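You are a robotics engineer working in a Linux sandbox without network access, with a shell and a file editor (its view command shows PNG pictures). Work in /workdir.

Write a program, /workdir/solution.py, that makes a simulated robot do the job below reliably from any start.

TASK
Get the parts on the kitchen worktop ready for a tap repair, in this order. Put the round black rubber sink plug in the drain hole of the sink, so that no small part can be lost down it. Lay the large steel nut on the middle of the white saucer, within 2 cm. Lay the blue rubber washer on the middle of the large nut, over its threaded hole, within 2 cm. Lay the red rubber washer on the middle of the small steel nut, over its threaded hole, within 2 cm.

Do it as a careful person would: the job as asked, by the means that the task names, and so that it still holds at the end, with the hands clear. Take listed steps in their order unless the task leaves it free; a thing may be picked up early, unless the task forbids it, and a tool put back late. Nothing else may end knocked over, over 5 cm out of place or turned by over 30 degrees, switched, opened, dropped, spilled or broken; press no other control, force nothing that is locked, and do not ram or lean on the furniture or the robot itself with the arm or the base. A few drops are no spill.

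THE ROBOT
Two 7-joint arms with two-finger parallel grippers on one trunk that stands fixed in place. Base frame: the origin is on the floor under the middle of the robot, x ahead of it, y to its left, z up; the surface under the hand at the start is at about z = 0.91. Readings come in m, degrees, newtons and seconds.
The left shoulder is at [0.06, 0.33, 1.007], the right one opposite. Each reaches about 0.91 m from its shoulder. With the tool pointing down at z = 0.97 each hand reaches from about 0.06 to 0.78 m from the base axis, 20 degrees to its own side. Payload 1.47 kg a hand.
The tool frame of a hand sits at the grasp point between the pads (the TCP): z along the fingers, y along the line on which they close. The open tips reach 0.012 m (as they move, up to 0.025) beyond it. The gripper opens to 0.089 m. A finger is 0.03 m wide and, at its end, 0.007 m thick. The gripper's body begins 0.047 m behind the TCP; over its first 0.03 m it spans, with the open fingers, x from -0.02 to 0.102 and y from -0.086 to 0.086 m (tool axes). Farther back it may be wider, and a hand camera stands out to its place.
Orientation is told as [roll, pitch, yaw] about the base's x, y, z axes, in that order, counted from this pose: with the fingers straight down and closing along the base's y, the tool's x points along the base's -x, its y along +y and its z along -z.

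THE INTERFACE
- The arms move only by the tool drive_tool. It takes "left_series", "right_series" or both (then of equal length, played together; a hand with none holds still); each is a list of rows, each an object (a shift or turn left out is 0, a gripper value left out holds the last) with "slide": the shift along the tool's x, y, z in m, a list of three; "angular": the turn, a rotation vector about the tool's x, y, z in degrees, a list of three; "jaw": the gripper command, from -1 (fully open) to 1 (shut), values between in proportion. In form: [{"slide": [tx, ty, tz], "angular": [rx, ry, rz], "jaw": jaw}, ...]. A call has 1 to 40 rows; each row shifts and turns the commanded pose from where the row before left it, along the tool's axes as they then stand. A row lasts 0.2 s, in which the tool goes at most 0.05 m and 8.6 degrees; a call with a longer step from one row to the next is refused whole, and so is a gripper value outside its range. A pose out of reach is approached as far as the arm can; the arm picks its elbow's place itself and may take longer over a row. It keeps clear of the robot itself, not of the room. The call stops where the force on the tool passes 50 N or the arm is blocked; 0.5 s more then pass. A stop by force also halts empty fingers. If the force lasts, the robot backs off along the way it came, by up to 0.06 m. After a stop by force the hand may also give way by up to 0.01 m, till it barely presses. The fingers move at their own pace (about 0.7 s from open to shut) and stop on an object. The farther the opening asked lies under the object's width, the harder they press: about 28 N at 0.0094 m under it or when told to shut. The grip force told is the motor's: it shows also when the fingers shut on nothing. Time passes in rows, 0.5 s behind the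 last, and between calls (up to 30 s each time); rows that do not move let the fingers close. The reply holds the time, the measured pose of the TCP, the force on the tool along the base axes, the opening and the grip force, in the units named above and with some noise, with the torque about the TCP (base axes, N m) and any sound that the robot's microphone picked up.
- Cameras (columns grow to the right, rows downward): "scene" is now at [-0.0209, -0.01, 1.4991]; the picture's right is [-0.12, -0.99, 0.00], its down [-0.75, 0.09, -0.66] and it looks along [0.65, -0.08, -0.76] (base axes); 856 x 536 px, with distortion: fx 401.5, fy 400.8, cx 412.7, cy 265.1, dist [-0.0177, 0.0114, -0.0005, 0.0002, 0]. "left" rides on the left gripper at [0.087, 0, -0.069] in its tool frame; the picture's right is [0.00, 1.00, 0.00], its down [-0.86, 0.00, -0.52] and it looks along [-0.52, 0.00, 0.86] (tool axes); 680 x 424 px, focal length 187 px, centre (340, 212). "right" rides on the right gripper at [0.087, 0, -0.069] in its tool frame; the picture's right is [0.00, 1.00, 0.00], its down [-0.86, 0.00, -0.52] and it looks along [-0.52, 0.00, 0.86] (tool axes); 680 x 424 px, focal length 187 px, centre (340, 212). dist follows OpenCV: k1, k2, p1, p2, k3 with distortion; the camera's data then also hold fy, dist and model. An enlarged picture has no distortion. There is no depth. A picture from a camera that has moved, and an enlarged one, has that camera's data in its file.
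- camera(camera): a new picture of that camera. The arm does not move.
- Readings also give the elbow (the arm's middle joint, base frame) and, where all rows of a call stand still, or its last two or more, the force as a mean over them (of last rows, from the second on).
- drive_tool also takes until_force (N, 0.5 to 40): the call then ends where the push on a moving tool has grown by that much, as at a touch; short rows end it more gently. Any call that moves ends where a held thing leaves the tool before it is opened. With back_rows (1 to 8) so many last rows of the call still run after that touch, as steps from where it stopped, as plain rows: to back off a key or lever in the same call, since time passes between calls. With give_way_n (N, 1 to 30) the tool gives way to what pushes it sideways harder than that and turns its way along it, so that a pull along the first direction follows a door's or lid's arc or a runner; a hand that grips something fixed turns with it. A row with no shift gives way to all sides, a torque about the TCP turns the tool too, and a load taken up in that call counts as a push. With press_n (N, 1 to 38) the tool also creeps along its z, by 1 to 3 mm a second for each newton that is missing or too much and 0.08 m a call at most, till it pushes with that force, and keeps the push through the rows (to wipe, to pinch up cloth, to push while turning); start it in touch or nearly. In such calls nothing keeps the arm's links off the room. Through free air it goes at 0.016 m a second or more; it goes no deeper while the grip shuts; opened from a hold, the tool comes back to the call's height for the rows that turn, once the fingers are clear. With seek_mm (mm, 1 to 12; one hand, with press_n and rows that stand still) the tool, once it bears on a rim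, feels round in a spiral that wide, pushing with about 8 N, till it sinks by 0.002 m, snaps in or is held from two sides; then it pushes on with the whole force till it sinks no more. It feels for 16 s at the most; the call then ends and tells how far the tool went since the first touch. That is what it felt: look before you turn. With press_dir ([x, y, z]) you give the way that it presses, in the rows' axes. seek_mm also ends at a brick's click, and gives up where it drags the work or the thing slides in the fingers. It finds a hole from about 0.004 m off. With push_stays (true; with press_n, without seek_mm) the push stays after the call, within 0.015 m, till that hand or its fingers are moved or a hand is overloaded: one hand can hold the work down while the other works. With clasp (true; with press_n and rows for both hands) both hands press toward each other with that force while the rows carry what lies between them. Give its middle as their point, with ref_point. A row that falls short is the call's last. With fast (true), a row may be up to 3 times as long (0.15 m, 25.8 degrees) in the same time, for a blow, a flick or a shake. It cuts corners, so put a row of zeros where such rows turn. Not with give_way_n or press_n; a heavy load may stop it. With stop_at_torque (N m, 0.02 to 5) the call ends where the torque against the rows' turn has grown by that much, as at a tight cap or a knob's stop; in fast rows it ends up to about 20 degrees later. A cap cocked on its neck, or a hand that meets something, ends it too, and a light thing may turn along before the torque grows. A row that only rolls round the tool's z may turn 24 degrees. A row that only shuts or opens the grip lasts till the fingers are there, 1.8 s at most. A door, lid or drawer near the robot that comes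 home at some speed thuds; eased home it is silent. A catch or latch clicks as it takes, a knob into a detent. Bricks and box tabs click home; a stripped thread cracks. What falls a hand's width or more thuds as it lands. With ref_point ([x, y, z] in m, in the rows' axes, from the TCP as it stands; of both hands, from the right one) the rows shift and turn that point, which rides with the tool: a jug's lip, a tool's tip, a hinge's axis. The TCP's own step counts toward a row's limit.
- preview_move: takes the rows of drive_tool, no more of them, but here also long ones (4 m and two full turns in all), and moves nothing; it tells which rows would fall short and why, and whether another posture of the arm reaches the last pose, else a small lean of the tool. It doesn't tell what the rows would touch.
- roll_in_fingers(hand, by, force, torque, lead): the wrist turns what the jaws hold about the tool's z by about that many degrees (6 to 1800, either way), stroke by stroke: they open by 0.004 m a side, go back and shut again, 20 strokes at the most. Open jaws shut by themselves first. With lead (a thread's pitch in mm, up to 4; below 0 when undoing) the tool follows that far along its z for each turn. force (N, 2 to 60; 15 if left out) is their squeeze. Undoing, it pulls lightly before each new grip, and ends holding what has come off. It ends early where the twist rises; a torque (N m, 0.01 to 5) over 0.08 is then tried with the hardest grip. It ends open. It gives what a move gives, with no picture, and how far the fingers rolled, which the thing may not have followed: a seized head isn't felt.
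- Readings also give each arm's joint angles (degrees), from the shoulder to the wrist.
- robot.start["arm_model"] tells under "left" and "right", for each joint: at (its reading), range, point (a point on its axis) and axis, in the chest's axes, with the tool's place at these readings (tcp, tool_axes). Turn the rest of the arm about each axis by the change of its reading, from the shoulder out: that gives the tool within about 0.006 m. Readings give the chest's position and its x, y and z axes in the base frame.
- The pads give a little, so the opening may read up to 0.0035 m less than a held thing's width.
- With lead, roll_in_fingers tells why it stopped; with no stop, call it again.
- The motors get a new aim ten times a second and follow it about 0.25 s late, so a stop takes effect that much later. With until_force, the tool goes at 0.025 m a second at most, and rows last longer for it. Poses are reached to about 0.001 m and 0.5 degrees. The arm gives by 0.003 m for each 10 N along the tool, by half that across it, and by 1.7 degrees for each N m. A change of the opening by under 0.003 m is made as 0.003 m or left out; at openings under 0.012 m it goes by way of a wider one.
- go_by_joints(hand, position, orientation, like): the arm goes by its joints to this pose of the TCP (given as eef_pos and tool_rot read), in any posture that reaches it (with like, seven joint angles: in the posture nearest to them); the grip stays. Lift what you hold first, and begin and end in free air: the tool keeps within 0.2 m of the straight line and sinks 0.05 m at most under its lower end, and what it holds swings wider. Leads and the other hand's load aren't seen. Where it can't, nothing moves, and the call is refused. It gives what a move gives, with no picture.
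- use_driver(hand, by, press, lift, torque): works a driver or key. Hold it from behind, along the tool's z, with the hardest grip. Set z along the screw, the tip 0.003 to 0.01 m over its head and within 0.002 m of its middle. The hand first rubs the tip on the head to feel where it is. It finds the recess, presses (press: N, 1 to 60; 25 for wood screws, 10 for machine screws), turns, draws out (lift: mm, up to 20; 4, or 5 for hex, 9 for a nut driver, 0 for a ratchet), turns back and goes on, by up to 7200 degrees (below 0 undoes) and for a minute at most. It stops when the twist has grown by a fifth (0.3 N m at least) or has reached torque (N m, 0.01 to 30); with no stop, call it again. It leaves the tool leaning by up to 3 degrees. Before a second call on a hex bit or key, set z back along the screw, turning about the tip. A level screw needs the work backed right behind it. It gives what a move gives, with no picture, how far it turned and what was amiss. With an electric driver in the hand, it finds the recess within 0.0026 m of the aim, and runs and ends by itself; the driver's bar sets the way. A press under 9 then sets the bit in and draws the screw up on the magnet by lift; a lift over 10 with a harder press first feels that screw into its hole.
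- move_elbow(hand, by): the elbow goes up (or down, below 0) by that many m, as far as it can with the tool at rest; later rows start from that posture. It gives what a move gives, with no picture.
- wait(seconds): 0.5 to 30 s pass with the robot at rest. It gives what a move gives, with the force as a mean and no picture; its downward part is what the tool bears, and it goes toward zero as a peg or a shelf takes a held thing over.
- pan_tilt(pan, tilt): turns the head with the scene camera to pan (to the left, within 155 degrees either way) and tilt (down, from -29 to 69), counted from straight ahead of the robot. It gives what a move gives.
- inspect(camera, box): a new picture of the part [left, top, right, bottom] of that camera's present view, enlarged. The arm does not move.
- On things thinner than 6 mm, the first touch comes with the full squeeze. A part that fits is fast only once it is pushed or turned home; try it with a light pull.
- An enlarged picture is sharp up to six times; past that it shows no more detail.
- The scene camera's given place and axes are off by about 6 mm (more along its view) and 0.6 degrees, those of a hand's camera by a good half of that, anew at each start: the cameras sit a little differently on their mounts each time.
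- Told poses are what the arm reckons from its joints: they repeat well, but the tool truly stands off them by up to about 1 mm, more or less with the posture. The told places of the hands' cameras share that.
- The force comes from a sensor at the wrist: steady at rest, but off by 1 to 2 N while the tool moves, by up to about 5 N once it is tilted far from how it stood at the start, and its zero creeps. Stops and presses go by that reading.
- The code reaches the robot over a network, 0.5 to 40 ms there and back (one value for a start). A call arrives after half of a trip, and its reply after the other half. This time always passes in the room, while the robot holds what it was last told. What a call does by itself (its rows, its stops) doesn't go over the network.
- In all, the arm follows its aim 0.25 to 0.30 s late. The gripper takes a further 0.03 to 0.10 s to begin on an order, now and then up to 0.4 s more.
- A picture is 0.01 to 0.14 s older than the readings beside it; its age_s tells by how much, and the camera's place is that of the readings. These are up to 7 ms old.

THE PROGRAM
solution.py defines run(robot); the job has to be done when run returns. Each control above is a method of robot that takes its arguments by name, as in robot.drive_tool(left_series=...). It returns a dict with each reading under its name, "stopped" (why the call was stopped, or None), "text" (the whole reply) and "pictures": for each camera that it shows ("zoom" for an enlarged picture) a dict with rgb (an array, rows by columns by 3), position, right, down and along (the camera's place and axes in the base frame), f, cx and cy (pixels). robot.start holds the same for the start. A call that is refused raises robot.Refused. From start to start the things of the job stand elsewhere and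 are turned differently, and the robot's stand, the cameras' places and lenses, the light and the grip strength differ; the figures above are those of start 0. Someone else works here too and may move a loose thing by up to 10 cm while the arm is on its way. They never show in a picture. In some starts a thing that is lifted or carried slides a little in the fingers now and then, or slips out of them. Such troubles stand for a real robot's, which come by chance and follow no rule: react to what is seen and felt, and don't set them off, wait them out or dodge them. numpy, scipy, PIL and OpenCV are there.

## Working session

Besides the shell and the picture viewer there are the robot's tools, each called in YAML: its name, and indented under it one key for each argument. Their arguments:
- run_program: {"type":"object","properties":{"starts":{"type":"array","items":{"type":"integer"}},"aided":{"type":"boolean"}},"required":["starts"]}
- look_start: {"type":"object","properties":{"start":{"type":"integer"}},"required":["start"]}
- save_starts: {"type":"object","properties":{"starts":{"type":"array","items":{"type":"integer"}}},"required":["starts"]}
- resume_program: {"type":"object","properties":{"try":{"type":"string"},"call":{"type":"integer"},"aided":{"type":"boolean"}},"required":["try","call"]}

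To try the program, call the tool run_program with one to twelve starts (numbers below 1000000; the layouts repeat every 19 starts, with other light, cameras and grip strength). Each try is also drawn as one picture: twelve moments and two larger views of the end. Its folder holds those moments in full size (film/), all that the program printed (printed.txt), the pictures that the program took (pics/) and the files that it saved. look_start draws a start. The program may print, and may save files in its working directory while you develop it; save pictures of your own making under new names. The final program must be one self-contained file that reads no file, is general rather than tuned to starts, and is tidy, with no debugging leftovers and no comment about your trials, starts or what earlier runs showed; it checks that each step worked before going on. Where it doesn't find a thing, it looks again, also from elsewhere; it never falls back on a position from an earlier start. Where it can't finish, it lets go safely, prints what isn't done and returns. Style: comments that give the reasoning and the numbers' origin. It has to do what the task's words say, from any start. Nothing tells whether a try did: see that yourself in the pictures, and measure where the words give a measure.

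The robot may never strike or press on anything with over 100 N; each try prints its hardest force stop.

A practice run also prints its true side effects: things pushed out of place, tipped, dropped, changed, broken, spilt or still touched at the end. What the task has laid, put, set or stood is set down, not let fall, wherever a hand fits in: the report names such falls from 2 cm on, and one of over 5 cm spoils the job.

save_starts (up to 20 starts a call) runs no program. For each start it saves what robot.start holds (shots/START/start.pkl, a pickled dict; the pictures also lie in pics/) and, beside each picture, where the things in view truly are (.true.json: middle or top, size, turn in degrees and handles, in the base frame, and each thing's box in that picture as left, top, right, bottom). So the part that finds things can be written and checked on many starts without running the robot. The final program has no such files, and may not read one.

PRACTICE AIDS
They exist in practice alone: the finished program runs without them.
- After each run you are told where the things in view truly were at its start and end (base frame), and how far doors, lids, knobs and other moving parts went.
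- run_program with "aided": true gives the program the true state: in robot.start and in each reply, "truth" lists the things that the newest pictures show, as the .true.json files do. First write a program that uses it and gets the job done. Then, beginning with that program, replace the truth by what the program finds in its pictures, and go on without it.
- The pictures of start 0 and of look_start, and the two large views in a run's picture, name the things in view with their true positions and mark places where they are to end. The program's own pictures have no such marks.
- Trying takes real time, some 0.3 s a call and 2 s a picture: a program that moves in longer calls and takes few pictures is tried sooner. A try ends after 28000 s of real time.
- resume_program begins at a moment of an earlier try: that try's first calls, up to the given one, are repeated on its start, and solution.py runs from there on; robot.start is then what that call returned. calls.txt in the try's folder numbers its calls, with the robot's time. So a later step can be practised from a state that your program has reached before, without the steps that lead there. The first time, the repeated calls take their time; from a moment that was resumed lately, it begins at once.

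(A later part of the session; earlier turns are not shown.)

```bash
cd /workdir; cat src/30_hand.py src/40_things.py
```

```text
# --------------------------------------------------------------------------------------------------
# Moving a hand
# --------------------------------------------------------------------------------------------------

TOOL_AT_REST = np.diag([-1.0, 1.0, -1.0])       # the tool's axes at roll, pitch and yaw zero
BRISK, GENTLE, CREEP = 0.028, 0.01, 0.003       # strides of a row; 0.03 is the longest turn allowed
TOUCH = 2.5                                     # N, just over the force sensor's error in motion
BUMP = 10                                       # N, over its error with the tool tilted far as well
CAREFUL_ROOM = 0.02                             # with less room, a leg goes slowly and feels for a bump


class Hand:
    """One arm and its gripper. The readings are shared with the other hand and kept up to date."""

    def __init__(self, robot, readings, name, kitchen):
        self.robot, self.readings, self.name, self.kitchen = robot, readings, name, kitchen
        self.side = 1 if name == "left" else -1
        self.arm = Arm(readings["arm_model"][name], readings["chest position"], self.side)
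        self.other = None
        self.aim = self.pose                    # the commanded pose, from which rows count
        self.way_in = None                      # the corners of its last long way
        self.parked = False
        self.asked = FULL_OPENING
        self.camera_error = np.zeros(3)
        self.camera_fit = 0.2                   # how well the fingers bore that out; chance gives 0.1
        self.load = np.zeros((0, 4))            # balls round a held thing, in the tool's axes

    def reading(self, what):
        return np.array(self.readings[f"{self.name}_{what}"], float)

    @property
    def position(self):
        return self.reading("eef_pos")

    @property
    def axes(self):
        return Rotation.from_euler("xyz", self.reading("tool_rot") * DEG).as_matrix() @ TOOL_AT_REST

    @property
    def eye(self):
        return self.position + self.axes @ CAMERA_IN_TOOL

    @property
    def pose(self):
        return as_poses(self.position, self.axes)

    @property
    def joints(self):
        return self.reading("joint angles") * DEG

    @property
    def opening(self):
        return float(self.reading("width"))

    @property
    def holding(self):
        """Empty fingers reach the opening that was asked; the least squeeze used is 0.004."""
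        return self.opening > self.asked + 0.0015

    def balls(self):
        centres, radii, _ = self.arm.balls(self.joints[None], finger_balls(self.opening))
        return np.column_stack([centres[0], radii])

    def planner(self, opening=None, alone=False):
        fingers = np.vstack([finger_balls(opening or self.opening), self.load])
        return Planner(self.kitchen, self.arm, self.joints, self.pose, fingers,
                       () if alone else self.other.balls())

    def drive(self, rows, **options):
        """Play the rows, 40 to a call, and return why they were stopped, or None."""
        self.parked = False
        for first in range(0, len(rows), 40):
            try:
                reply = self.robot.drive_tool(**{f"{self.name}_series": rows[first:first + 40]}, **options)
            except self.robot.Refused as why:
                return f"refused: {why}"
            self.readings.update(reply)
            if reply["stopped"]:
                return reply["stopped"]
        return None

    def set_opening(self, opening):
        if opening != self.asked:
            self.asked = opening
            self.drive([{"jaw": 1 - 2 * opening / FULL_OPENING}])

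    def glide(self, goal, step, **options):
        """Go straight to a pose, turning the shorter way, and return why it stopped, or None."""
        start = goal - between(self.aim, goal)
        poses = subdivide(np.array([[start, goal]]), step)[0]
        axes = tool_axes(poses)
        slides = np.einsum("nij,ni->nj", axes[:-1], np.diff(poses[:, :3], axis=0))
        turns = Rotation.from_matrix(axes[:-1].swapaxes(1, 2) @ axes[1:]).as_rotvec() / DEG
        rows = []
        for slide, turn in zip(slides, turns):
            parts = int(np.linalg.norm(turn) / 8.5) + 1
            rows += parts * [{"slide": (slide / parts).tolist(), "angular": (turn / parts).tolist()}]
        stopped = self.drive(rows, **options)
        # After a stop the robot counts from the place on the line that the tool got to.
        line = np.linspace(start, goal, 400)
        self.aim = line[stride(between(line, self.pose)).argmin() if stopped else -1]
        return stopped

    def go(self, goal, careful=True):
        """Go straight to a pose through free air; back off and complain if something is in the way."""
        start, held = self.aim, self.holding
        stopped = self.glide(goal, GENTLE, until_force=BUMP) if careful else self.glide(goal, BRISK)
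        if stopped and not (held and not self.holding):
            back = between(self.aim, start)
            self.glide(self.aim + back * min(1, 0.02 / (stride(back) + 1e-6)), GENTLE)
        # Taking over a share of a small miss keeps the rows' rounding from adding up.
        miss = between(self.aim, self.pose)
        self.aim = self.aim + miss * (0.3 if stride(miss) < 0.004 else 1)
        if held and not self.holding:
            raise Setback("it slipped out of the fingers")
        if stopped:
            raise Setback(f"the {self.name} hand was stopped on its way")
        if stride(miss) > 0.01:
            raise Setback(f"the {self.name} hand fell short of its aim")

    def feel_down(self, depth, force=TOUCH):
        """Sink by up to this depth, and tell whether something was touched."""
        return self.glide(shifted(self.aim, -depth * UP), CREEP, until_force=force) is not None

    def travel(self, options, merits, fall=None):
        """Go to the first pose of the best option that a way leads to, and return its index."""
        planner = self.planner()
        merits = np.array(merits, float)
        for _ in range(4):
            if merits.max() == -np.inf:
                break
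            best = merits.argmax()
            corners = planner.route(options[best], self.way_in, fall)
            if corners is not None:
                if stride(corners[-1] - corners[0]) > 0.08:
                    self.way_in = corners
                for corner, room in planner.legs(corners):
                    self.go(corner, careful=room < CAREFUL_ROOM or not self.kitchen.surveyed)
                return best
            # Options much like this one would be shut off in the same way.
            goals = planner.unwound(options[:, 0])
            merits[stride(goals - goals[best]) < 0.08] = -np.inf
        raise NoWay(f"no clear way for the {self.name} hand")

    def park(self):
        """Draw the hand back to its own side, with the wrist unwound and the elbow up."""
        if self.parked:
            return
        options = np.array([[[x, self.side * y, z, turn * DEG, 0, 0]] for x in (0.22, 0.28, 0.34)
                            for y in (0.12, 0.2, 0.28, 0.36, 0.44, 0.52) for z in (1.02, 1.1)
                            for turn in range(-120, 121, 40)])
        room = self.planner().rate(options)
        aside = self.side * options[:, 0, 1] - options[:, 0, 0]
        self.travel(options, merit(room, 0.02 * aside - 0.002 * np.abs(options[:, 0, 3])))
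        if abs(self.joints[2]) < 90 * DEG:
            self.readings.update(self.robot.move_elbow(hand=self.name, by=0.1))
        self.parked = True


def merit(room, liking, least=LEAST_ROOM):
    """Rank options by their room plus a liking, in metres of room that it is worth."""
    return np.where(room >= least, room + liking, -np.inf)


# --------------------------------------------------------------------------------------------------
# The loose things and how they are held. Sizes were measured in enlarged pictures.
# --------------------------------------------------------------------------------------------------

@dataclass(frozen=True)
class Grasp:
    width: float        # of the part between the fingers
    opening: float      # of the fingers on their way down
    squeeze: float      # how much under the width they are asked to shut: 8 N on rubber, 28 N on steel
    ledge: float        # height of what the open fingertips come down on
    gap: float          # by which the fingertips rise again; off a thin ring they would ride over it
    slant: float        # by how much the edge of a tilted fingertip may rise where it holds
    tilts: range        # degrees
    tilt_cost: float    # metres of room that a radian less of tilt is worth
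    rolls: tuple = (0,)
    shares: tuple = (0,)    # places along the pads, from -1 to 1
    narrowed: float = 0     # opening at which they feel down again, in case they have met a step


@dataclass(frozen=True)
class Kind:
    name: str
    radius: float
    height: float
    outlines: tuple     # the level outlines by which it is known: distance from its axis, height
    colour: str
    least_fit: float    # between the fit that it has in pictures and that of other shapes of its colour
    sides: int = 0      # 0 if it is round
    top: tuple = ()     # where other things may lie on it: distances from its axis, heights there
    leans: tuple = (0, 0)   # degrees between which it may lean after a fall
    grasp: Grasp = None


@dataclass
class Sighting:
    foot: np.ndarray    # the middle of its underside
    turn: float = 0.0   # heading that a flat of a nut faces
    size: float = 1.0   # over 1 if it looks larger, and so is nearer, than was supposed
    fit: float = 1.0    # share of its outlines that the picture bore out
    lean: np.ndarray = field(default_factory=partial(np.zeros, 3))      # a rotation vector, from level

    @property
    def axes(self):
        return Rotation.from_rotvec(self.lean).as_matrix()

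    @property
    def tilt(self):
        return np.linalg.norm(self.lean)


# The plug is taken by its knob, which allows the steep tilts that get under and behind the tap.
PLUG = Kind("sink plug", 0.027, 0.026, ((0.026, 0.005), (0.0076, 0.0245)), "black", 0.4, leans=(0, 25),
            grasp=Grasp(0.015, 0.028, 0.009, 0.007, 0, 0.008, range(-35, 66, 10), 0.004, (-25, 0, 25)))
# On its back it rests on knob and rim, leaning by 46 degrees, and is taken across the disc.
TIPPED_PLUG = Kind("tipped plug", 0.027, 0.005, ((0.0255, 0.005),), "black", 0.6, leans=(38, 55),
                   grasp=Grasp(0.053, 0.07, 0.007, -0.015, 0, 0.003, range(20, 81, 10), -0.05))
LARGE_NUT = Kind("large nut", 0.0145, 0.013, ((0.0126, 0.0125), (0.006, 0.0125)), "steel", 0.4, sides=6,
                 top=((0, 0.0135), (0.013, 0.013)), leans=(0, 35),
                 grasp=Grasp(0.025, 0.041, 0.009, 0, 0.004, 0.004, range(-30, 31, 10), 0.08))
SMALL_NUT = Kind("small nut", 0.009, 0.008, ((0.008, 0.0075), (0.0036, 0.0075)), "steel", 0.52, sides=6,
                 top=((0, 0.0085), (0.008, 0.008)))
RING_GRASP = partial(Grasp, squeeze=0.0036, ledge=0, gap=0, slant=0.0015, tilts=range(-32, 33, 8),
                     tilt_cost=0.08, shares=(-0.6, 0, 0.6))
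BLUE_WASHER = Kind("blue washer", 0.0175, 0.003, ((0.0175, 0.002), (0.0069, 0.002)), "blue", 0.3,
                   leans=(0, 48), grasp=RING_GRASP(0.0342, 0.048, narrowed=0.0385))
RED_WASHER = Kind("red washer", 0.012, 0.003, ((0.0118, 0.002), (0.0046, 0.002)), "red", 0.3,
                  leans=(0, 48), grasp=RING_GRASP(0.0228, 0.037, narrowed=0.027))
SAUCER = Kind("saucer", 0.06, 0.018, ((0.0585, 0.0145), (0.0343, 0.0045)), "white", 0.3,
              top=((0.037, 0.038, 0.06), (0.0045, 0.0088, 0.018)))      # floor, step and slope, as felt
DRAIN = Kind("drain", 0.035, 0.0, ((0.0343, 0.0), (0.0207, 0.0)), "steel", 0.35, top=((0.035,), (0.0,)))
# The key tag is no part of the job, but the fingers must miss it.
KEY_TAG = Kind("key tag", 0.016, 0.003, ((0.0155, 0.002),), "green", 0.5)

LOOSE = (PLUG, SAUCER, LARGE_NUT, SMALL_NUT, BLUE_WASHER, RED_WASHER, KEY_TAG)

# A thing, where it goes, and how far off the middle it may lie. That is less than the task's 0.02,
# so that the plug covers the whole hole and the washers lie firmly over the threads.
Step = namedtuple("Step", "kind target tolerance")
STEPS = (Step(PLUG, DRAIN, 0.005), Step(LARGE_NUT, SAUCER, 0.01),
         Step(BLUE_WASHER, LARGE_NUT, 0.008), Step(RED_WASHER, SMALL_NUT, 0.006))

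FEEL = 0.008            # the last stretch, which is made straight down and by touch
HOVER = 0.036           # from here the hand's camera has the thing in the middle of its picture
HEADINGS = np.arange(0, 360, 15)


def all_stances(headings, tilts, rolls=(0,), shares=(0,)):
    """Ways to hold a thing: rows of heading, tilt, roll, and where along the pads it sits (-1 to 1)."""
    return np.stack(np.meshgrid(headings, tilts, rolls, shares), -1).reshape(-1, 4) * (DEG, DEG, DEG, 1)


def upright(tilt):
    """The axis of a held thing, in the tool's axes; the pads square it up, whatever the roll."""
    return np.stack([np.sin(tilt), 0 * tilt, -np.cos(tilt)], -1)


def foot_in_tool(kind, stances):
    """Where the foot of a well-held thing is, in the tool's axes.

    A tilted fingertip has one corner lowest; the thing has to be near enough to that corner
    for the pad to reach down its side. Of two rolled fingers, one comes down before the other.
    """
    grasp, (_, tilt, roll, share) = kind.grasp, stances.T
    way, rise = np.where(tilt < 0, -1, 1), np.abs(np.tan(tilt)) + 1e-6
    first, last = -grasp.slant * rise, np.minimum(FINGER_WIDTH * np.cos(tilt), grasp.slant / rise)
    ahead = (way * (first + last) + share * (last - first)) / 2
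    below = grasp.ledge + grasp.gap + (grasp.opening / 2 + FINGER_TIP) * np.abs(np.sin(roll))
    return np.stack([ahead * np.cos(tilt) - below * np.sin(tilt) - way * FINGER_WIDTH / 2, 0 * tilt,
                     ahead * np.sin(tilt) + below * np.cos(tilt) + tip_length(grasp.width)], -1)


def approaches(kind, place, stances, held=None):
    """For each stance: the pose to hover at, halfway, where feeling begins, and with the thing in place."""
    empty = held is None
    held = foot_in_tool(kind, stances) if empty else held
    axes = place.axes @ tool_axes(np.insert(stances[:, :3], [0, 0, 0], 0, axis=1))
    gripped = 0.75 * kind.height                # the height at which rolled fingers straddle it
    middle = np.einsum("nij,nj->ni", axes, held + gripped * upright(stances[:, 1]))
    poses = as_poses(place.foot + gripped * place.axes[:, 2] - middle, axes)
    # Back out along the fingers, but rise enough to travel even when they lie nearly flat.
    back = -HOVER * axes[..., 2]
    back[:, 2] = np.maximum(back[:, 2], 0.024)
    hover = shifted(poses, 0.005 * UP + back)
    # A held thing may have slid down in the fingers, so feeling begins higher with one.
    near = shifted(poses, (1 if empty else 2) * FEEL * UP)
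    return np.stack([hover, (hover + near) / 2, near, poses], 1)


def squared(kind, sighting, stances):
    """The stances turned by as little as it takes for the pads to meet two flats of a nut."""
    stances = np.array(stances)
    if kind.sides:
        pitch = 2 * np.pi / kind.sides
        stances[..., 0] -= (stances[..., 0] - sighting.turn) % pitch - pitch / 2
    return stances


def fingertips(poses, grasp):
    """Points (poses, points, 3) that the fingertips sweep as they close."""
    outer = (grasp.narrowed or grasp.opening) / 2 + FINGER_TIP
    points = np.array([(x * FINGER_WIDTH, side * y, tip_length(grasp.width)) for side in (-1, 1)
                       for x in np.linspace(-0.5, 0.5, 9) for y in (grasp.width / 2, outer)])
    return poses[:, None, :3] + points @ tool_axes(poses).swapaxes(1, 2)


def finger_room(poses, opening, neighbours):
    """Room between the fingertips and (kind, sighting) pairs; those are seen closely, so it counts triple."""
    axes = tool_axes(poses)
    tips = poses[:, :3] + tip_length(opening) * axes[..., 2]
    room = np.full(len(poses), AMPLE_ROOM)
    for kind, sighting in neighbours:
        offset = (sighting.foot - tips) * (1, 1, 0)
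        across = np.abs((offset * axes[..., 1]).sum(1))
        along = np.sqrt(np.maximum((offset ** 2).sum(1) - across ** 2, 0))
        outer = opening / 2 + FINGER_TIP + 0.4 * kind.height
        distance = np.hypot(np.maximum(along - FINGER_WIDTH / 2, 0), np.maximum(across - outer, 0))
        room = np.minimum(room, LEAST_ROOM + 3 * (distance - kind.radius))
    return room
```

```bash
cd /workdir; cat src/60_job.py
```

```text
# --------------------------------------------------------------------------------------------------
# The job
# --------------------------------------------------------------------------------------------------

SINK_RANGE = np.array([0.55, 0.3]), 0.9         # middle and reach of where a sink could be worked at
PATCHES = (                                     # of the counter, from the drain; the likeliest first
    (-0.13, -0.65), (-0.13, -0.92), (0.07, -0.37), (0.2, -0.25), (0.14, -0.68),
    (0.2, -0.44), (-0.15, -0.35), (0.0, 0.0), (-0.13, -1.15),
)
PATCH_REACH = 0.17
FREE_SPOTS = [(x, y) for x in (-0.14, -0.06) for y in (-0.26, -0.34, -0.42, -0.58, -0.66, -0.74, -0.82)]
ATTEMPTS = 10                                   # for one step
ASKEW = 12 * DEG                                # a level thing is seen to lean by up to 7 degrees
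TURNED_OVER = -40 * DEG                         # tilted back any further, the camera meets the worktop
PLUG_PUSH = 12                                  # N, with which the plug is pressed on to the drain

Hold = namedtuple("Hold", "hand kind tilt foot")    # the foot is in the tool's axes


class Job:
    def __init__(self, robot):
        self.robot = robot
        self.readings = dict(robot.start)
        self.scene = robot.start["pictures"]["scene"]       # the head's present view
        self.kitchen = Kitchen()
        self.hands = left, right = [Hand(robot, self.readings, name, self.kitchen) for name in HANDS]
        left.other, right.other = right, left
        self.known = {}         # kind: its latest sighting
        self.lost = {}          # kind: where it was last, if it has been moved and is not yet laid
        self.mistaken = []      # (kind, foot) that a close look did not bear out
        self.missed = []        # (foot, heading) where a grasp, or the look before it, failed
        self.done = []          # the steps
        self.held = None        # a Hold while something is in the fingers

    # Taking pictures ------------------------------------------------------------------------------

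    def enlarge(self, camera, view, point, reach):
        """An enlarged picture of what lies within reach of the point in the camera's present view."""
        rows, columns = view["rgb"].shape[:2]
        u, v = project(view, point + reach * np.array([(1, 0, 0), (-1, 0, 0), (0, 1, 0), (0, -1, 0)]))
        share = np.clip(max(np.ptp(u) / columns, np.ptp(v) / rows), 1 / 6, 1)
        left = np.clip((u.min() + u.max() - share * columns) / 2, 0, (1 - share) * columns)
        top = np.clip((v.min() + v.max() - share * rows) / 2, 0, (1 - share) * rows)
        box = [int(edge) for edge in (left, top, left + share * columns, top + share * rows)]
        return self.robot.inspect(camera=camera, box=box)["pictures"]["zoom"]

    def hand_view(self, hand, point, reach):
        x, y, z = hand.axes.T
        cos, sin = np.cos(CAMERA_SQUINT), np.sin(CAMERA_SQUINT)
        view = {**self.robot.start["pictures"][hand.name], "position": hand.eye,
                "right": y, "down": -cos * x - sin * z, "along": cos * z - sin * x}
        picture = self.enlarge(hand.name, view, point, reach)
        return {**picture, "position": picture["position"] + hand.axes @ hand.camera_error}

    def calibrate(self, hand):
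        """Place a hand's camera by its empty fingers, unless they have been seen against a bright ground."""
        if hand.camera_fit < 0.6:
            picture = self.hand_view(hand, hand.position + 0.015 * hand.axes[:, 2], 0.035)
            error, fit = camera_error(picture, hand.position, hand.axes, hand.opening)
            if fit > hand.camera_fit:
                hand.camera_error, hand.camera_fit = hand.camera_error + error, fit

    def turn_head(self, point):
        x, y, z = point - self.robot.start["pictures"]["scene"]["position"]
        self.robot.pan_tilt(pan=float(np.arctan2(y, x) / DEG),
                            tilt=float(min(np.arctan2(-z, np.hypot(x, y)) / DEG, 69)))
        self.scene = self.robot.camera(camera="scene")["pictures"]["scene"]
        return self.scene

    def head_view(self, point, reach):
        """An enlarged picture from the head, which turns only if the point is far off its axis."""
        offset = point - self.scene["position"]
        if offset @ self.scene["along"] < np.cos(20 * DEG) * np.linalg.norm(offset):
            self.turn_head(point)
        return self.enlarge("scene", self.scene, point, reach)

    def go_and_see(self, point, swing=0):
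        """Take a hand to where its camera has the point in sight, swung round it from straight behind."""
        poses = np.array([[*point, heading * DEG, tilt * DEG, 0] for heading in range(0, 360, 20)
                          for tilt in (0, 20, 40, 55)] * 2)
        axes = tool_axes(poses)
        # The line of sight passes 20 degrees above the fingers, through the free half of the picture.
        sight = axes @ (-np.sin(10 * DEG), 0, np.cos(10 * DEG))
        eyes = point - np.repeat((0.3, 0.22), len(poses) // 2)[:, None] * sight
        poses[:, :3] = eyes - axes @ CAMERA_IN_TOOL
        merits = []
        for hand in self.hands:
            x, y, _ = point - hand.arm.shoulder
            liking = (0.05 * self.kitchen.share_in_sight(eyes, point) - 0.005 * poses[:, 4]
                      + 0.008 * np.cos(poses[:, 3] - np.arctan2(y, x) - swing * DEG)
                      - 0.03 * np.hypot(x, y) - 0.012 * hand.parked)
            merits.append(merit(hand.planner(alone=True).rate(poses[:, None]), liking))
        hand, merits = max(zip(self.hands, merits), key=lambda pair: pair[1].max())
        hand.other.park()
        hand.travel(poses[:, None], merits)
        return hand

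    def views(self, places, reach):
        """Pictures of these places: first those that need no arm to move, then from several sides."""
        for place in places:
            for hand in self.hands:
                if not hand.parked and np.linalg.norm(hand.position - place) < 0.2:
                    yield self.hand_view(hand, place, reach), place
            yield self.head_view(place, reach), place
        for swing in (0, 70, -70):
            for place in places:
                with suppress(Setback):
                    yield self.hand_view(self.go_and_see(place, swing), place, reach), place
            self.mistaken.clear()

    # Keeping track of the things ------------------------------------------------------------------

    def on_surface(self, xy):
        return np.array([*xy[:2], self.kitchen.surface(xy)])

    def ground(self, kind, points):
        """Height of what is under these points; a thing that is carried may get on to the saucer or a nut."""
        height = self.kitchen.surface(points)
        for other, sighting in self.known.items():
            if kind.grasp and other.top and other is not kind:
                distance = np.linalg.norm(points[..., :2] - sighting.foot[:2], axis=-1)
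                height = np.maximum(height, sighting.foot[2] + np.interp(distance, *other.top, right=-1))
        return height

    def settle(self, kind, eye, guess):
        """The guess, moved along the line of sight till it comes to rest; if askew, on its lowest edge."""
        ray = guess.foot - eye
        heights = np.arange(BASIN_Z, min(eye[2], WORKTOP_Z + 0.04), 0.0005)[::-1]
        feet = guess.foot + np.outer(heights - guess.foot[2], ray / ray[2])
        edge = kind.radius * guess.axes @ np.cross(guess.lean, UP) / (guess.tilt + 1e-9)
        rest = self.ground(kind, feet + edge) - edge[2]
        if guess.tilt < ASKEW:
            rest = np.maximum(rest, self.ground(kind, feet))
        return replace(guess, foot=feet[np.argmax(heights < rest + 0.0003)])

    def doubt(self, kind, sighting):
        """A thing comes to rest as low as it can; a lean that would hold it higher is unlikely."""
        if kind is TIPPED_PLUG:                 # face on it looks alike at many leans, so the last one stays
            return 0.15 * np.linalg.norm(sighting.lean - self.known.get(kind, sighting).lean)
        leans = np.vstack([sighting.lean, leans_round(kind, np.zeros(3), 10 * DEG, 5)])
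        underside = np.vstack([polygon(share * kind.radius, 16) for share in (0.4, 0.65, 0.9)])
        offsets = underside @ Rotation.from_rotvec(leans).as_matrix().swapaxes(1, 2)[:, :2]
        heights = (self.ground(kind, sighting.foot + offsets) - offsets[..., 2]).max(1)
        return 0.22 * (heights[0] - heights.min()) / kind.radius

    def sight(self, picture, kind, around, reach):
        """Look for a resting thing in a picture. One that has been handled may lie askew."""
        askew = kind is TIPPED_PLUG or kind.grasp and kind in self.lost
        return spot(picture, kind, around, reach, partial(self.settle, kind, picture["position"]),
                    partial(self.doubt, kind) if askew else None)

    def scan(self, picture, around, reach, kinds):
        """Note those of these things that a picture shows, but no part of the robot that looks like one."""
        body = np.vstack([hand.balls() for hand in self.hands])
        eye = np.array(picture["position"])
        for kind in kinds:
            sighting = self.sight(picture, kind, around, reach)
            if sighting is None or any(other is kind and np.linalg.norm(foot - sighting.foot) < 0.02
                                       for other, foot in self.mistaken):
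                continue
            start = eye + 0.04 * (sighting.foot - eye) / np.linalg.norm(sighting.foot - eye)
            if (from_line(body[:, :3], start, sighting.foot) > body[:, 3]).all():
                self.known[kind] = sighting

    def lying_about(self):
        """The loose things that are neither held nor laid where they belong."""
        laid = [step.kind for step in self.done]
        return [kind for kind in LOOSE if kind not in laid and not (self.held and self.held.kind is kind)]

    def find(self, kind):
        """The thing's sighting; if there is none, it is searched for, first round where it was last."""
            places = [self.on_surface(self.kitchen.origin[:2] + patch) for patch in PATCHES]
            if kind in self.lost:
                last = self.on_surface(self.lost[kind])
                places = [last] + sorted(places, key=lambda place: np.linalg.norm(place - last))
            elif kind is PLUG:
                places.sort(key=lambda place: place[2] != SHEET_Z)
            for picture, place in self.views(places, PATCH_REACH):
                self.scan(picture, place, PATCH_REACH, [k for k in self.lying_about() if k not in self.known])
                if kind in self.known:
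                    break
                if kind is PLUG and kind in self.lost:
                    self.scan(picture, place, PATCH_REACH, [TIPPED_PLUG])
                    if TIPPED_PLUG in self.known:
                        raise Setback("the sink plug lies on its back")
            else:
                raise NotFound(f"the {kind.name} was not found")
        return self.known[kind]

    def forget(self, kind, place):
        """Note that a thing is somewhere round this place, which undoes the step that laid it."""
        self.known.pop(kind, None)
        self.lost[kind] = place
        self.done = [step for step in self.done if step.kind is not kind]

    def look_closely(self, hand, kind):
        """Renew the sightings of a thing under the hand and of its neighbours, and return its own."""
        around = self.known[kind].foot
        picture = self.hand_view(hand, around, max(0.05, kind.radius + 0.02))
        sighting = (self.sight(picture, kind, around, 0.03)
                    or self.sight(self.hand_view(hand, around, 0.2), kind, around, 0.13))
        if sighting is None:
            self.mistaken.append((kind, around))
            self.forget(kind, around)
            raise Setback(f"the {kind.name} is not where it was seen")
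        self.known[kind] = sighting
        self.scan(picture, self.on_surface(around), 0.06, [k for k in self.lying_about() if k is not kind])
        return sighting

    def look_at_held(self):
        """See where the thing is in the fingers, as it may have slid; its size tells its distance."""
        hand, kind, _, foot = self.held
        around = hand.position + hand.axes @ foot
        picture = self.hand_view(hand, around, kind.radius + 0.015)
        sighting = spot(picture, kind, around, 0.018, leeway=0.11)
        if sighting is not None:
            seen = picture["position"] + (sighting.foot - picture["position"]) / sighting.size
            self.held = self.held._replace(foot=(seen - hand.position) @ hand.axes)

    # Picking up -----------------------------------------------------------------------------------

    def rate(self, planner, kind, place, stances, held=None):
        """Room of approaches to a place, with the furniture and with the things that lie beside it."""
        options = approaches(kind, place, stances, held)
        neighbours = [(other, sighting) for other, sighting in self.known.items() if other is not kind
                      and sighting.foot[2] + other.height > place.foot[2] - 0.002
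                      and np.linalg.norm(sighting.foot[:2] - place.foot[:2]) > other.radius]
        beside = finger_room(options[:, -1], kind.grasp.opening, neighbours)
        # Brushing past a loose thing is bad, but no reason to give up.
        return np.minimum(planner.rate(options), np.maximum(beside, LEAST_ROOM + 0.001 * np.exp(beside)))

    def held_up(self, kind, stances):
        """By what share of a thing's height the sink's sheet, the saucer or a nut may hold the tips up."""
        tips = fingertips(approaches(kind, self.known[kind], stances)[:, -1], kind.grasp)
        ground = self.ground(kind, tips + np.insert(polygon(0.002, 6), 2, 0, axis=1)[:, None, None]).max(0)
        return np.maximum(ground - tips[..., 2] + kind.grasp.gap, 0).max(1) / kind.height

    @staticmethod
    def ease(hand, foot, stances):
        """Liking for headings that keep the wrist unwound, and for few turns of it."""
        x, y, _ = foot - hand.arm.shoulder
        return 0.002 * np.cos(stances[:, 0] - np.arctan2(y, x)) + 0.001 * np.cos(stances[:, 0] - hand.pose[3])

    def grasps(self, hand, kind, seat):
        """Stances in which a hand might take a thing, and their merits."""
        grasp, thing = kind.grasp, self.known[kind]
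        planner = hand.planner(grasp.opening, alone=True)
        at_seat = self.rate(planner, kind, seat, all_stances(HEADINGS, grasp.tilts))
        at_seat = at_seat.reshape(len(grasp.tilts), -1).max(1)

        def judge(stances):
            room = self.rate(planner, kind, thing, stances)
            later = np.interp(stances[:, 1] / DEG, grasp.tilts, at_seat)
            # A grasp that does not fit at the seat costs a stop on the way and a second grasp.
            cost = np.where(later >= 1.5 * LEAST_ROOM, 0.4 * (AMPLE_ROOM - later), 0.012)
< truncated lines 257-294 >
...rom afar, it may be 0.02 off, and so seem to lie in a tighter place than it does.
                hand.park()
                self.look_closely(self.go_and_see(thing.foot), kind)
                continue
            least = min(LEAST_ROOM, self.rate(hand.planner(), kind, thing, stance)[0] - 0.001)
            most = self.held_up(kind, stance)[0] + 0.4
            self.calibrate(hand)
            for look in range(3):
                try:
                    before, thing = thing, self.look_closely(hand, kind)
                except Setback:
                    self.missed.append((thing.foot, stance[0, 0]))
                    raise
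                stance, shift = squared(kind, thing, stance), np.linalg.norm(thing.foot - before.foot)
                if (shift > 0.025 or self.rate(hand.planner(), kind, thing, stance)[0] < least
                        or self.held_up(kind, stance)[0] > most):
                    break
                if look and shift < 0.003:
                    return hand, stance
                hand.go(approaches(kind, thing, stance)[0, 0])
        raise Setback(f"no hand could be lined up with the {kind.name}")

    def pick(self, kind, seat):
        grasp = kind.grasp
        hand, stance = self.hover_over(kind, seat)
        if self.on_slope(kind):
            self.sweep_in(hand, kind)
            hand, stance = self.hover_over(kind, seat)
        hover, _, near, _ = approaches(kind, self.known[kind], stance)[0]
        hand.go(near)
        # Beside a washer that lies on a nut the fingertips touch nothing, and stop 0.004 under it.
        bottom = near[2] - FEEL - grasp.gap - 0.004
        hand.feel_down(near[2] - bottom)
        if grasp.narrowed:
            hand.set_opening(grasp.narrowed)
            hand.feel_down(hand.aim[2] - bottom)
        if grasp.gap:
            hand.go(shifted(hand.aim, grasp.gap * UP))
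        hand.set_opening(grasp.width - grasp.squeeze)
        if hand.holding and abs(hand.opening - grasp.width) < 0.005:
            self.take_up(hand, kind, stance)
        else:
            hand.set_opening(grasp.opening)
        hand.go(near)
        hand.go(hover)
        if not self.held:
            self.missed.append((self.known[kind].foot, stance[0, 0]))
            raise Setback(f"the fingers missed the {kind.name}")

    def on_slope(self, kind):
        """Whether a washer lies snug on the saucer's slope, where the fingertips cannot get at its edge."""
        foot = self.known[kind].foot
        return (kind in (BLUE_WASHER, RED_WASHER) and SAUCER in self.known
                and 0.027 < self.off_middle(kind, SAUCER) < SAUCER.radius       # too far out for its floor
                and foot[2] < self.ground(kind, foot) + 0.005)                  # and not propped on the nut

    def sweep_in(self, hand, kind):
        """Push a washer down the slope to the saucer's floor, with a corner of the shut fingers."""
        middle, distance = self.known[SAUCER].foot, self.off_middle(kind, SAUCER)
        outward = (self.known[kind].foot - middle) * (1, 1, 0) / distance
        (_, inner, outer), (_, low, high) = SAUCER.top
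        slope = (high - low) / (outer - inner)
        # The corner runs 0.001 over the slope, and the rest of the fingertips is raised off it.
        ends = np.array([[distance + kind.radius + 0.008], [inner - 0.001]])
        corners = middle + ends * outward + (low + 0.001 + slope * (ends - inner)) * UP
        options = []
        for way in (1, -1):
            angles = np.arctan2(way * outward[1], way * outward[0]), way * (np.arctan(slope) + 5 * DEG), 0
            poses = np.column_stack([corners, [angles] * 2])
            poses[:, :3] -= tool_axes(poses) @ (-way * FINGER_WIDTH / 2, 0, tip_length(0))
            options.append([shifted(poses[0], 0.025 * UP), *poses, shifted(poses[1], HOVER * UP)])
        options = np.array(options)
        hand.set_opening(0)
        for pose in options[hand.travel(options, merit(hand.planner().rate(options), 0, TIGHT_ROOM)), 1:]:
            hand.go(pose)
        self.known[kind] = Sighting(corners[1] - kind.radius * outward)
        if LARGE_NUT in self.known and self.off_middle(LARGE_NUT, SAUCER) < inner:      # it gets pushed too
            self.look_closely(self.go_and_see(middle), LARGE_NUT)

    def take_up(self, hand, kind, stance):
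        """Note that the hand holds the thing, which from now on counts as a part of it."""
        tilt, foot = stance[0, 1], foot_in_tool(kind, stance)[0]
        if kind is TIPPED_PLUG:
            tilt, foot = TURNED_OVER, foot - 0.025 * upright(TURNED_OVER)       # the bottom of its rim
        self.held = Hold(hand, kind, tilt, foot)
        self.forget(kind, self.known[kind].foot)
        ring = np.insert(polygon(kind.radius - 0.009, 8), 2, 0.01, axis=1)
        centres = foot + ring @ tool_axes(np.array([0, 0, 0, 0, tilt, 0]))
        hand.load = np.insert(centres, 3, 0.008, axis=1)

    # Laying down ----------------------------------------------------------------------------------

    def fall(self, points):
        """How far a thing might fall from these points. The saucer, hard to pick from, counts as deep."""
        depth = self.kitchen.fall(points)
        if SAUCER in self.known:
            distance = np.linalg.norm(points[..., :2] - self.known[SAUCER].foot[:2], axis=-1)
            depth += np.interp(distance - SAUCER.radius, (0.02, 0.04), (0.15, 0))
        return depth

    def carry_to(self, seat, aside):
        """Bring the held thing over a seat; return the stance, or None if this grasp does not fit there."""
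        hand, kind, tilt, foot = self.held
        stances = all_stances(np.arange(0, 360, 6), [tilt / DEG])
        options = approaches(kind, seat, stances, foot)
        # Hovering a little short of the seat lets the camera see it past the held thing.
        options[:, 0, :2] -= aside * np.column_stack([np.cos(stances[:, 0]), np.sin(stances[:, 0])])
        planner = hand.planner(kind.grasp.opening, alone=True)
        room = np.minimum(self.rate(planner, kind, seat, stances, foot), planner.rate(options[:, :1]))
        merits = merit(room, self.ease(hand, seat.foot, stances))
        try:
            return stances[[hand.travel(options, merits, self.fall)]]
        except NoWay:
            return None

    def line_up(self, target):
        """Hover by the target, till two looks in a row agree; return the stance as carry_to does."""
        if target is DRAIN:                     # it cannot have moved since the survey
            return self.carry_to(self.seat(target), 0)
        aim = None
        for _ in range(6):
            seat = self.seat(target)
            arriving = aim is None or np.linalg.norm(seat.foot - aim.foot) > 0.012
            if arriving:
                aim, stance = seat, self.carry_to(seat, 0.022)
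                if stance is None:
                    return None
            self.look_closely(self.held.hand, target)
            if not arriving and np.linalg.norm(self.seat(target).foot - seat.foot) < 0.002:
                return stance
        raise Setback(f"the hand could not be lined up with the {target.name}")

    def lower(self, seat, stance, push=0):
        """Set the held thing down on a seat by touch, let go, and rise to where the camera sees it."""
        hand, kind, _, foot = self.held
        supposed = approaches(kind, seat, stance, foot)[0, -1]
        self.look_at_held()
        hover, halfway, near, down = approaches(kind, seat, stance, self.held.foot)[0]
        hand.go(halfway)
        hand.go(near)
        # Feeling ends short of the worktop, 0.008 lower, in case the small nut has just been moved away.
        touched = hand.feel_down(near[2] - min(down[2], supposed[2]) + 0.005)
        if touched and hand.holding:
            if push:
                hand.feel_down(0.008, push)
            hand.set_opening(kind.grasp.opening)
            self.known[kind] = replace(seat, turn=stance[0, 0] + 90 * DEG)
        if hand.holding:                        # it may sit higher than it seemed: feel deeper next time
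            self.held = self.held._replace(foot=(seat.foot - hand.position) @ hand.axes)
        else:
            self.let_go()
        hand.go(near)
        hand.go(hover)
            raise Setback(f"the {kind.name} did not come to rest where it was lowered")

    def let_go(self):
        hand, kind, _, _ = self.held
        self.held, hand.load = None, hand.load[:0]
        self.lost[kind] = hand.position

    def set_aside(self, toward):
        """Put the held thing on the free spot nearest to a point, where it is easy to take again."""
        spots = [self.on_surface(self.kitchen.origin[:2] + spot) for spot in FREE_SPOTS]
        for foot in sorted(spots, key=lambda spot: np.linalg.norm(spot - toward)):
            if all(np.linalg.norm(foot - s.foot) > k.radius + 0.05 for k, s in self.known.items()):
                stance = self.carry_to(Sighting(foot), 0)
                if stance is not None:
                    return self.lower(Sighting(foot), stance)
        raise Setback(f"there is no free spot for the {self.held.kind.name}")

    def turn_over(self):
        """Stand the tipped plug on its rim, leaning so far the other way that it comes to lie flat.

        Where the basin is too narrow for a steep grasp, it takes a second go, on the open worktop.
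        """
        plug = self.known[TIPPED_PLUG]
        for way in (1, -1):                     # from above, it looks alike leaning either way
            with reported():
                self.known[TIPPED_PLUG] = replace(plug, lean=way * plug.lean)
                self.pick(TIPPED_PLUG, self.seat(DRAIN))
                break
        self.known.pop(TIPPED_PLUG, None)
        self.forget(PLUG, plug.foot)
        if self.held:
            self.set_aside(self.held.hand.position)
            self.forget(PLUG, self.known.pop(TIPPED_PLUG).foot)

    def seat(self, target):
        return Sighting(self.find(target).foot + np.interp(0, *target.top) * UP)

    def off_middle(self, kind, target):
        return np.linalg.norm(self.known[kind].foot[:2] - self.known[target].foot[:2])

    def lay(self, step):
        """Try one step. It may end with the thing set aside for a better grasp."""
        kind, target, tolerance = step
        if TIPPED_PLUG in self.known:
            return self.turn_over()
        if not self.held:
            self.pick(kind, self.seat(target))
        hand, stance = self.held.hand, self.line_up(target)
        if stance is None:
            return self.set_aside(self.seat(target).foot)
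        if target is LARGE_NUT and SAUCER in self.known and self.off_middle(target, SAUCER) > 0.014:
            self.forget(target, self.known[target].foot)
            raise Setback("the large nut has left the middle of the saucer")
        self.lower(self.seat(target), stance, PLUG_PUSH if kind is PLUG else 0)
        if target is SAUCER:                    # the other targets are now hidden, but were felt
            self.look_closely(hand, target)
        if self.look_closely(hand, kind).tilt > ASKEW:
            raise Setback(f"the {kind.name} lies askew on the {target.name}")
        off = self.off_middle(kind, target)
        if off > tolerance:
            raise Setback(f"the {kind.name} lies {off:.3f} m off the middle of the {target.name}")
        self.done.append(step)
        del self.lost[kind]
        print(f"The {kind.name} is on the {target.name}, {off:.3f} m from its middle.")

    # The course of the work -----------------------------------------------------------------------

    def locate_sink(self):
        """The drain's x and y to about 0.015, from all three cameras; in doubt, the head looks round."""
        pictures = [self.robot.camera(camera=name)["pictures"][name] for name in HANDS]
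        guesses = [spot_sink([*pictures, self.scene], *SINK_RANGE)]
        for y in (0.9, 0.3, -0.3):
            if max(guesses)[0] < 1.15:          # a sink in plain sight leads by about 1.3
                view = self.turn_head(np.array([SINK_RANGE[0][0], y, SHEET_Z]))
                guesses.append(spot_sink([*pictures, view], *SINK_RANGE))
        return max(guesses)[1]

    def survey(self):
        """Place the kitchen to about 0.002 by a close look at the drain, as the hands pass near the tap."""
        self.kitchen.origin[:2] = self.locate_sink()
        for hand in sorted(self.hands, key=lambda hand: hand.side * hand.position[1]):
            hand.park()
        guess = self.kitchen.origin + BASIN_Z * UP
        for swing in (0, -60, 60):
            hand = self.go_and_see(guess, swing)
            hand.set_opening(PLUG.grasp.opening)
            self.calibrate(hand)
            drain = spot(self.hand_view(hand, guess, 0.1), DRAIN, guess, 0.07)
            if drain is not None:
                self.known[DRAIN], self.kitchen.origin[:2] = drain, drain.foot[:2]
                self.kitchen.surveyed = True
                return
        raise NotFound("the drain was not found")

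    def put_down(self, keep_for=None):
        """After a setback: note that the held thing fell, or set it down unless its way is clear."""
        if self.held and self.held.hand.holding and not (keep_for and keep_for.kind is self.held.kind
                                                         and keep_for.target in self.known):
            with reported():
                self.set_aside(self.held.hand.position)
        if self.held and not self.held.hand.holding:
            self.let_go()

    def next_step(self):
        return next((step for step in STEPS if step not in self.done), None)

    def work(self):
        attempts = Counter()
        while (step := self.next_step()) and attempts[step] < ATTEMPTS:
            attempts[step] += 1
            try:
                if not self.kitchen.surveyed:
                    self.survey()
                self.lay(step)
            except Setback as why:
                print(f"Setback: {why}.")
                # A search goes over the whole counter, so one more of them is enough.
                attempts[step] += 3 * isinstance(why, NotFound)
                self.put_down(keep_for=self.next_step())

    def finish(self):
        """Leave nothing in the fingers, take the hands clear, and tell what is left undone."""
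        self.put_down()
        if self.held:
            hand = self.held.hand
            with reported():
                hand.feel_down(hand.position[2] - self.kitchen.surface(hand.position))
                hand.set_opening(self.held.kind.grasp.opening)
                hand.go(shifted(hand.aim, HOVER * UP))
        for hand in self.hands:
            with reported():
                hand.park()
        for step in STEPS:
            if step not in self.done:
                print(f"Not done: the {step.kind.name} is not on the {step.target.name}.")


def run(robot):
    job = Job(robot)
    job.work()
    job.finish()
```

```bash
cd /workdir; ls runs | tail -15; ls runs/030_start251; cat runs/030_start251/printed.txt; cat runs/030_start251/verb.txt | head -120
```

```text
029_start232
029_start236
029_start237
030_start246
030_start247
030_start248
030_start249
030_start250
030_start251
030_start252
030_start253
030_start254
030_start255
030_start256
030_start258
calls.txt
film
film.png
log.pkl
pics
printed.txt
solution.py
verb.txt
The sink plug is on the drain, 0.002 m from its middle.
The large nut is on the saucer, 0.000 m from its middle.
Setback: it slipped out of the fingers.
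Setback: the left hand was stopped on its way.
The blue washer is on the large nut, 0.005 m from its middle.
Setback: it slipped out of the fingers.
Setback: the fingers missed the red washer.
The red washer is on the small nut, 0.002 m from its middle.
cpu 78 wall 406
  #6 r [-0.303 -1.152  1.02 ] [0. 0. 0.] m 0.041
  #10 l [-0.303 -0.112  1.02 ] [0. 0. 0.] m 0.041
  #14 l [-0.046 -0.017  0.915] [20.  0.  0.] m 0.064
  #21 l [ 0.155 -0.419  0.984] [44. 35. -3.] m 0.031
  #33 l [-0.025 -0.018  0.839] [36. 35. -0.] m 0.035
  #49 l [-0.267 -0.677  0.98 ] [-63.   0.  -0.] m 0.037
  #59 l [-0.023 -0.745  0.985] [-48.   0.  -0.] m 0.038
  #72 l [-0.005 -0.552  0.976] [-30.   0.  -0.] m 0.038
  #87 l [-0.305 -0.125  1.02 ] [0. 0. 0.] m 0.041
  #90 r [-0.009 -0.753  0.985] [135.  18.   0.] m -0.001
  #94 r [-0.041 -0.721  0.987] [-20.  36. -15.] m 0.034
  #97 r [-0.029 -0.73   0.985] [-32.  27.  -7.] m 0.009
  #109 r [-0.013 -0.761  0.993] [ 6.  0. -0.] m 0.038
  #122 r [-0.269 -0.628  0.976] [45.  0. -0.] m 0.038
  #134 r [-0.253 -0.83   0.984] [36.  0. -0.] m 0.038
  #142 r [-0.271 -0.832  0.979] [15.  9. -2.] m 0.007
  #147 r [-0.305 -1.165  1.02 ] [0. 0. 0.] m 0.041
  #150 l [-0.305 -0.125  1.02 ] [0. 0. 0.] m 0.041
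  #152 r [-0.273 -0.843  1.144] [40.  0.  0.] m 0.073
  #154 r [-0.278 -0.827  0.979] [15. 17. -1.] m 0.001
  #167 r [-0.276 -0.827  0.978] [15. 17. -1.] m -0.002
  #179 r [-0.245 -0.819  0.985] [ 30. -24.  -0.] m 0.038
  #192 r [-0.305 -1.165  1.1  ] [0. 0. 0.] m 0.041
```

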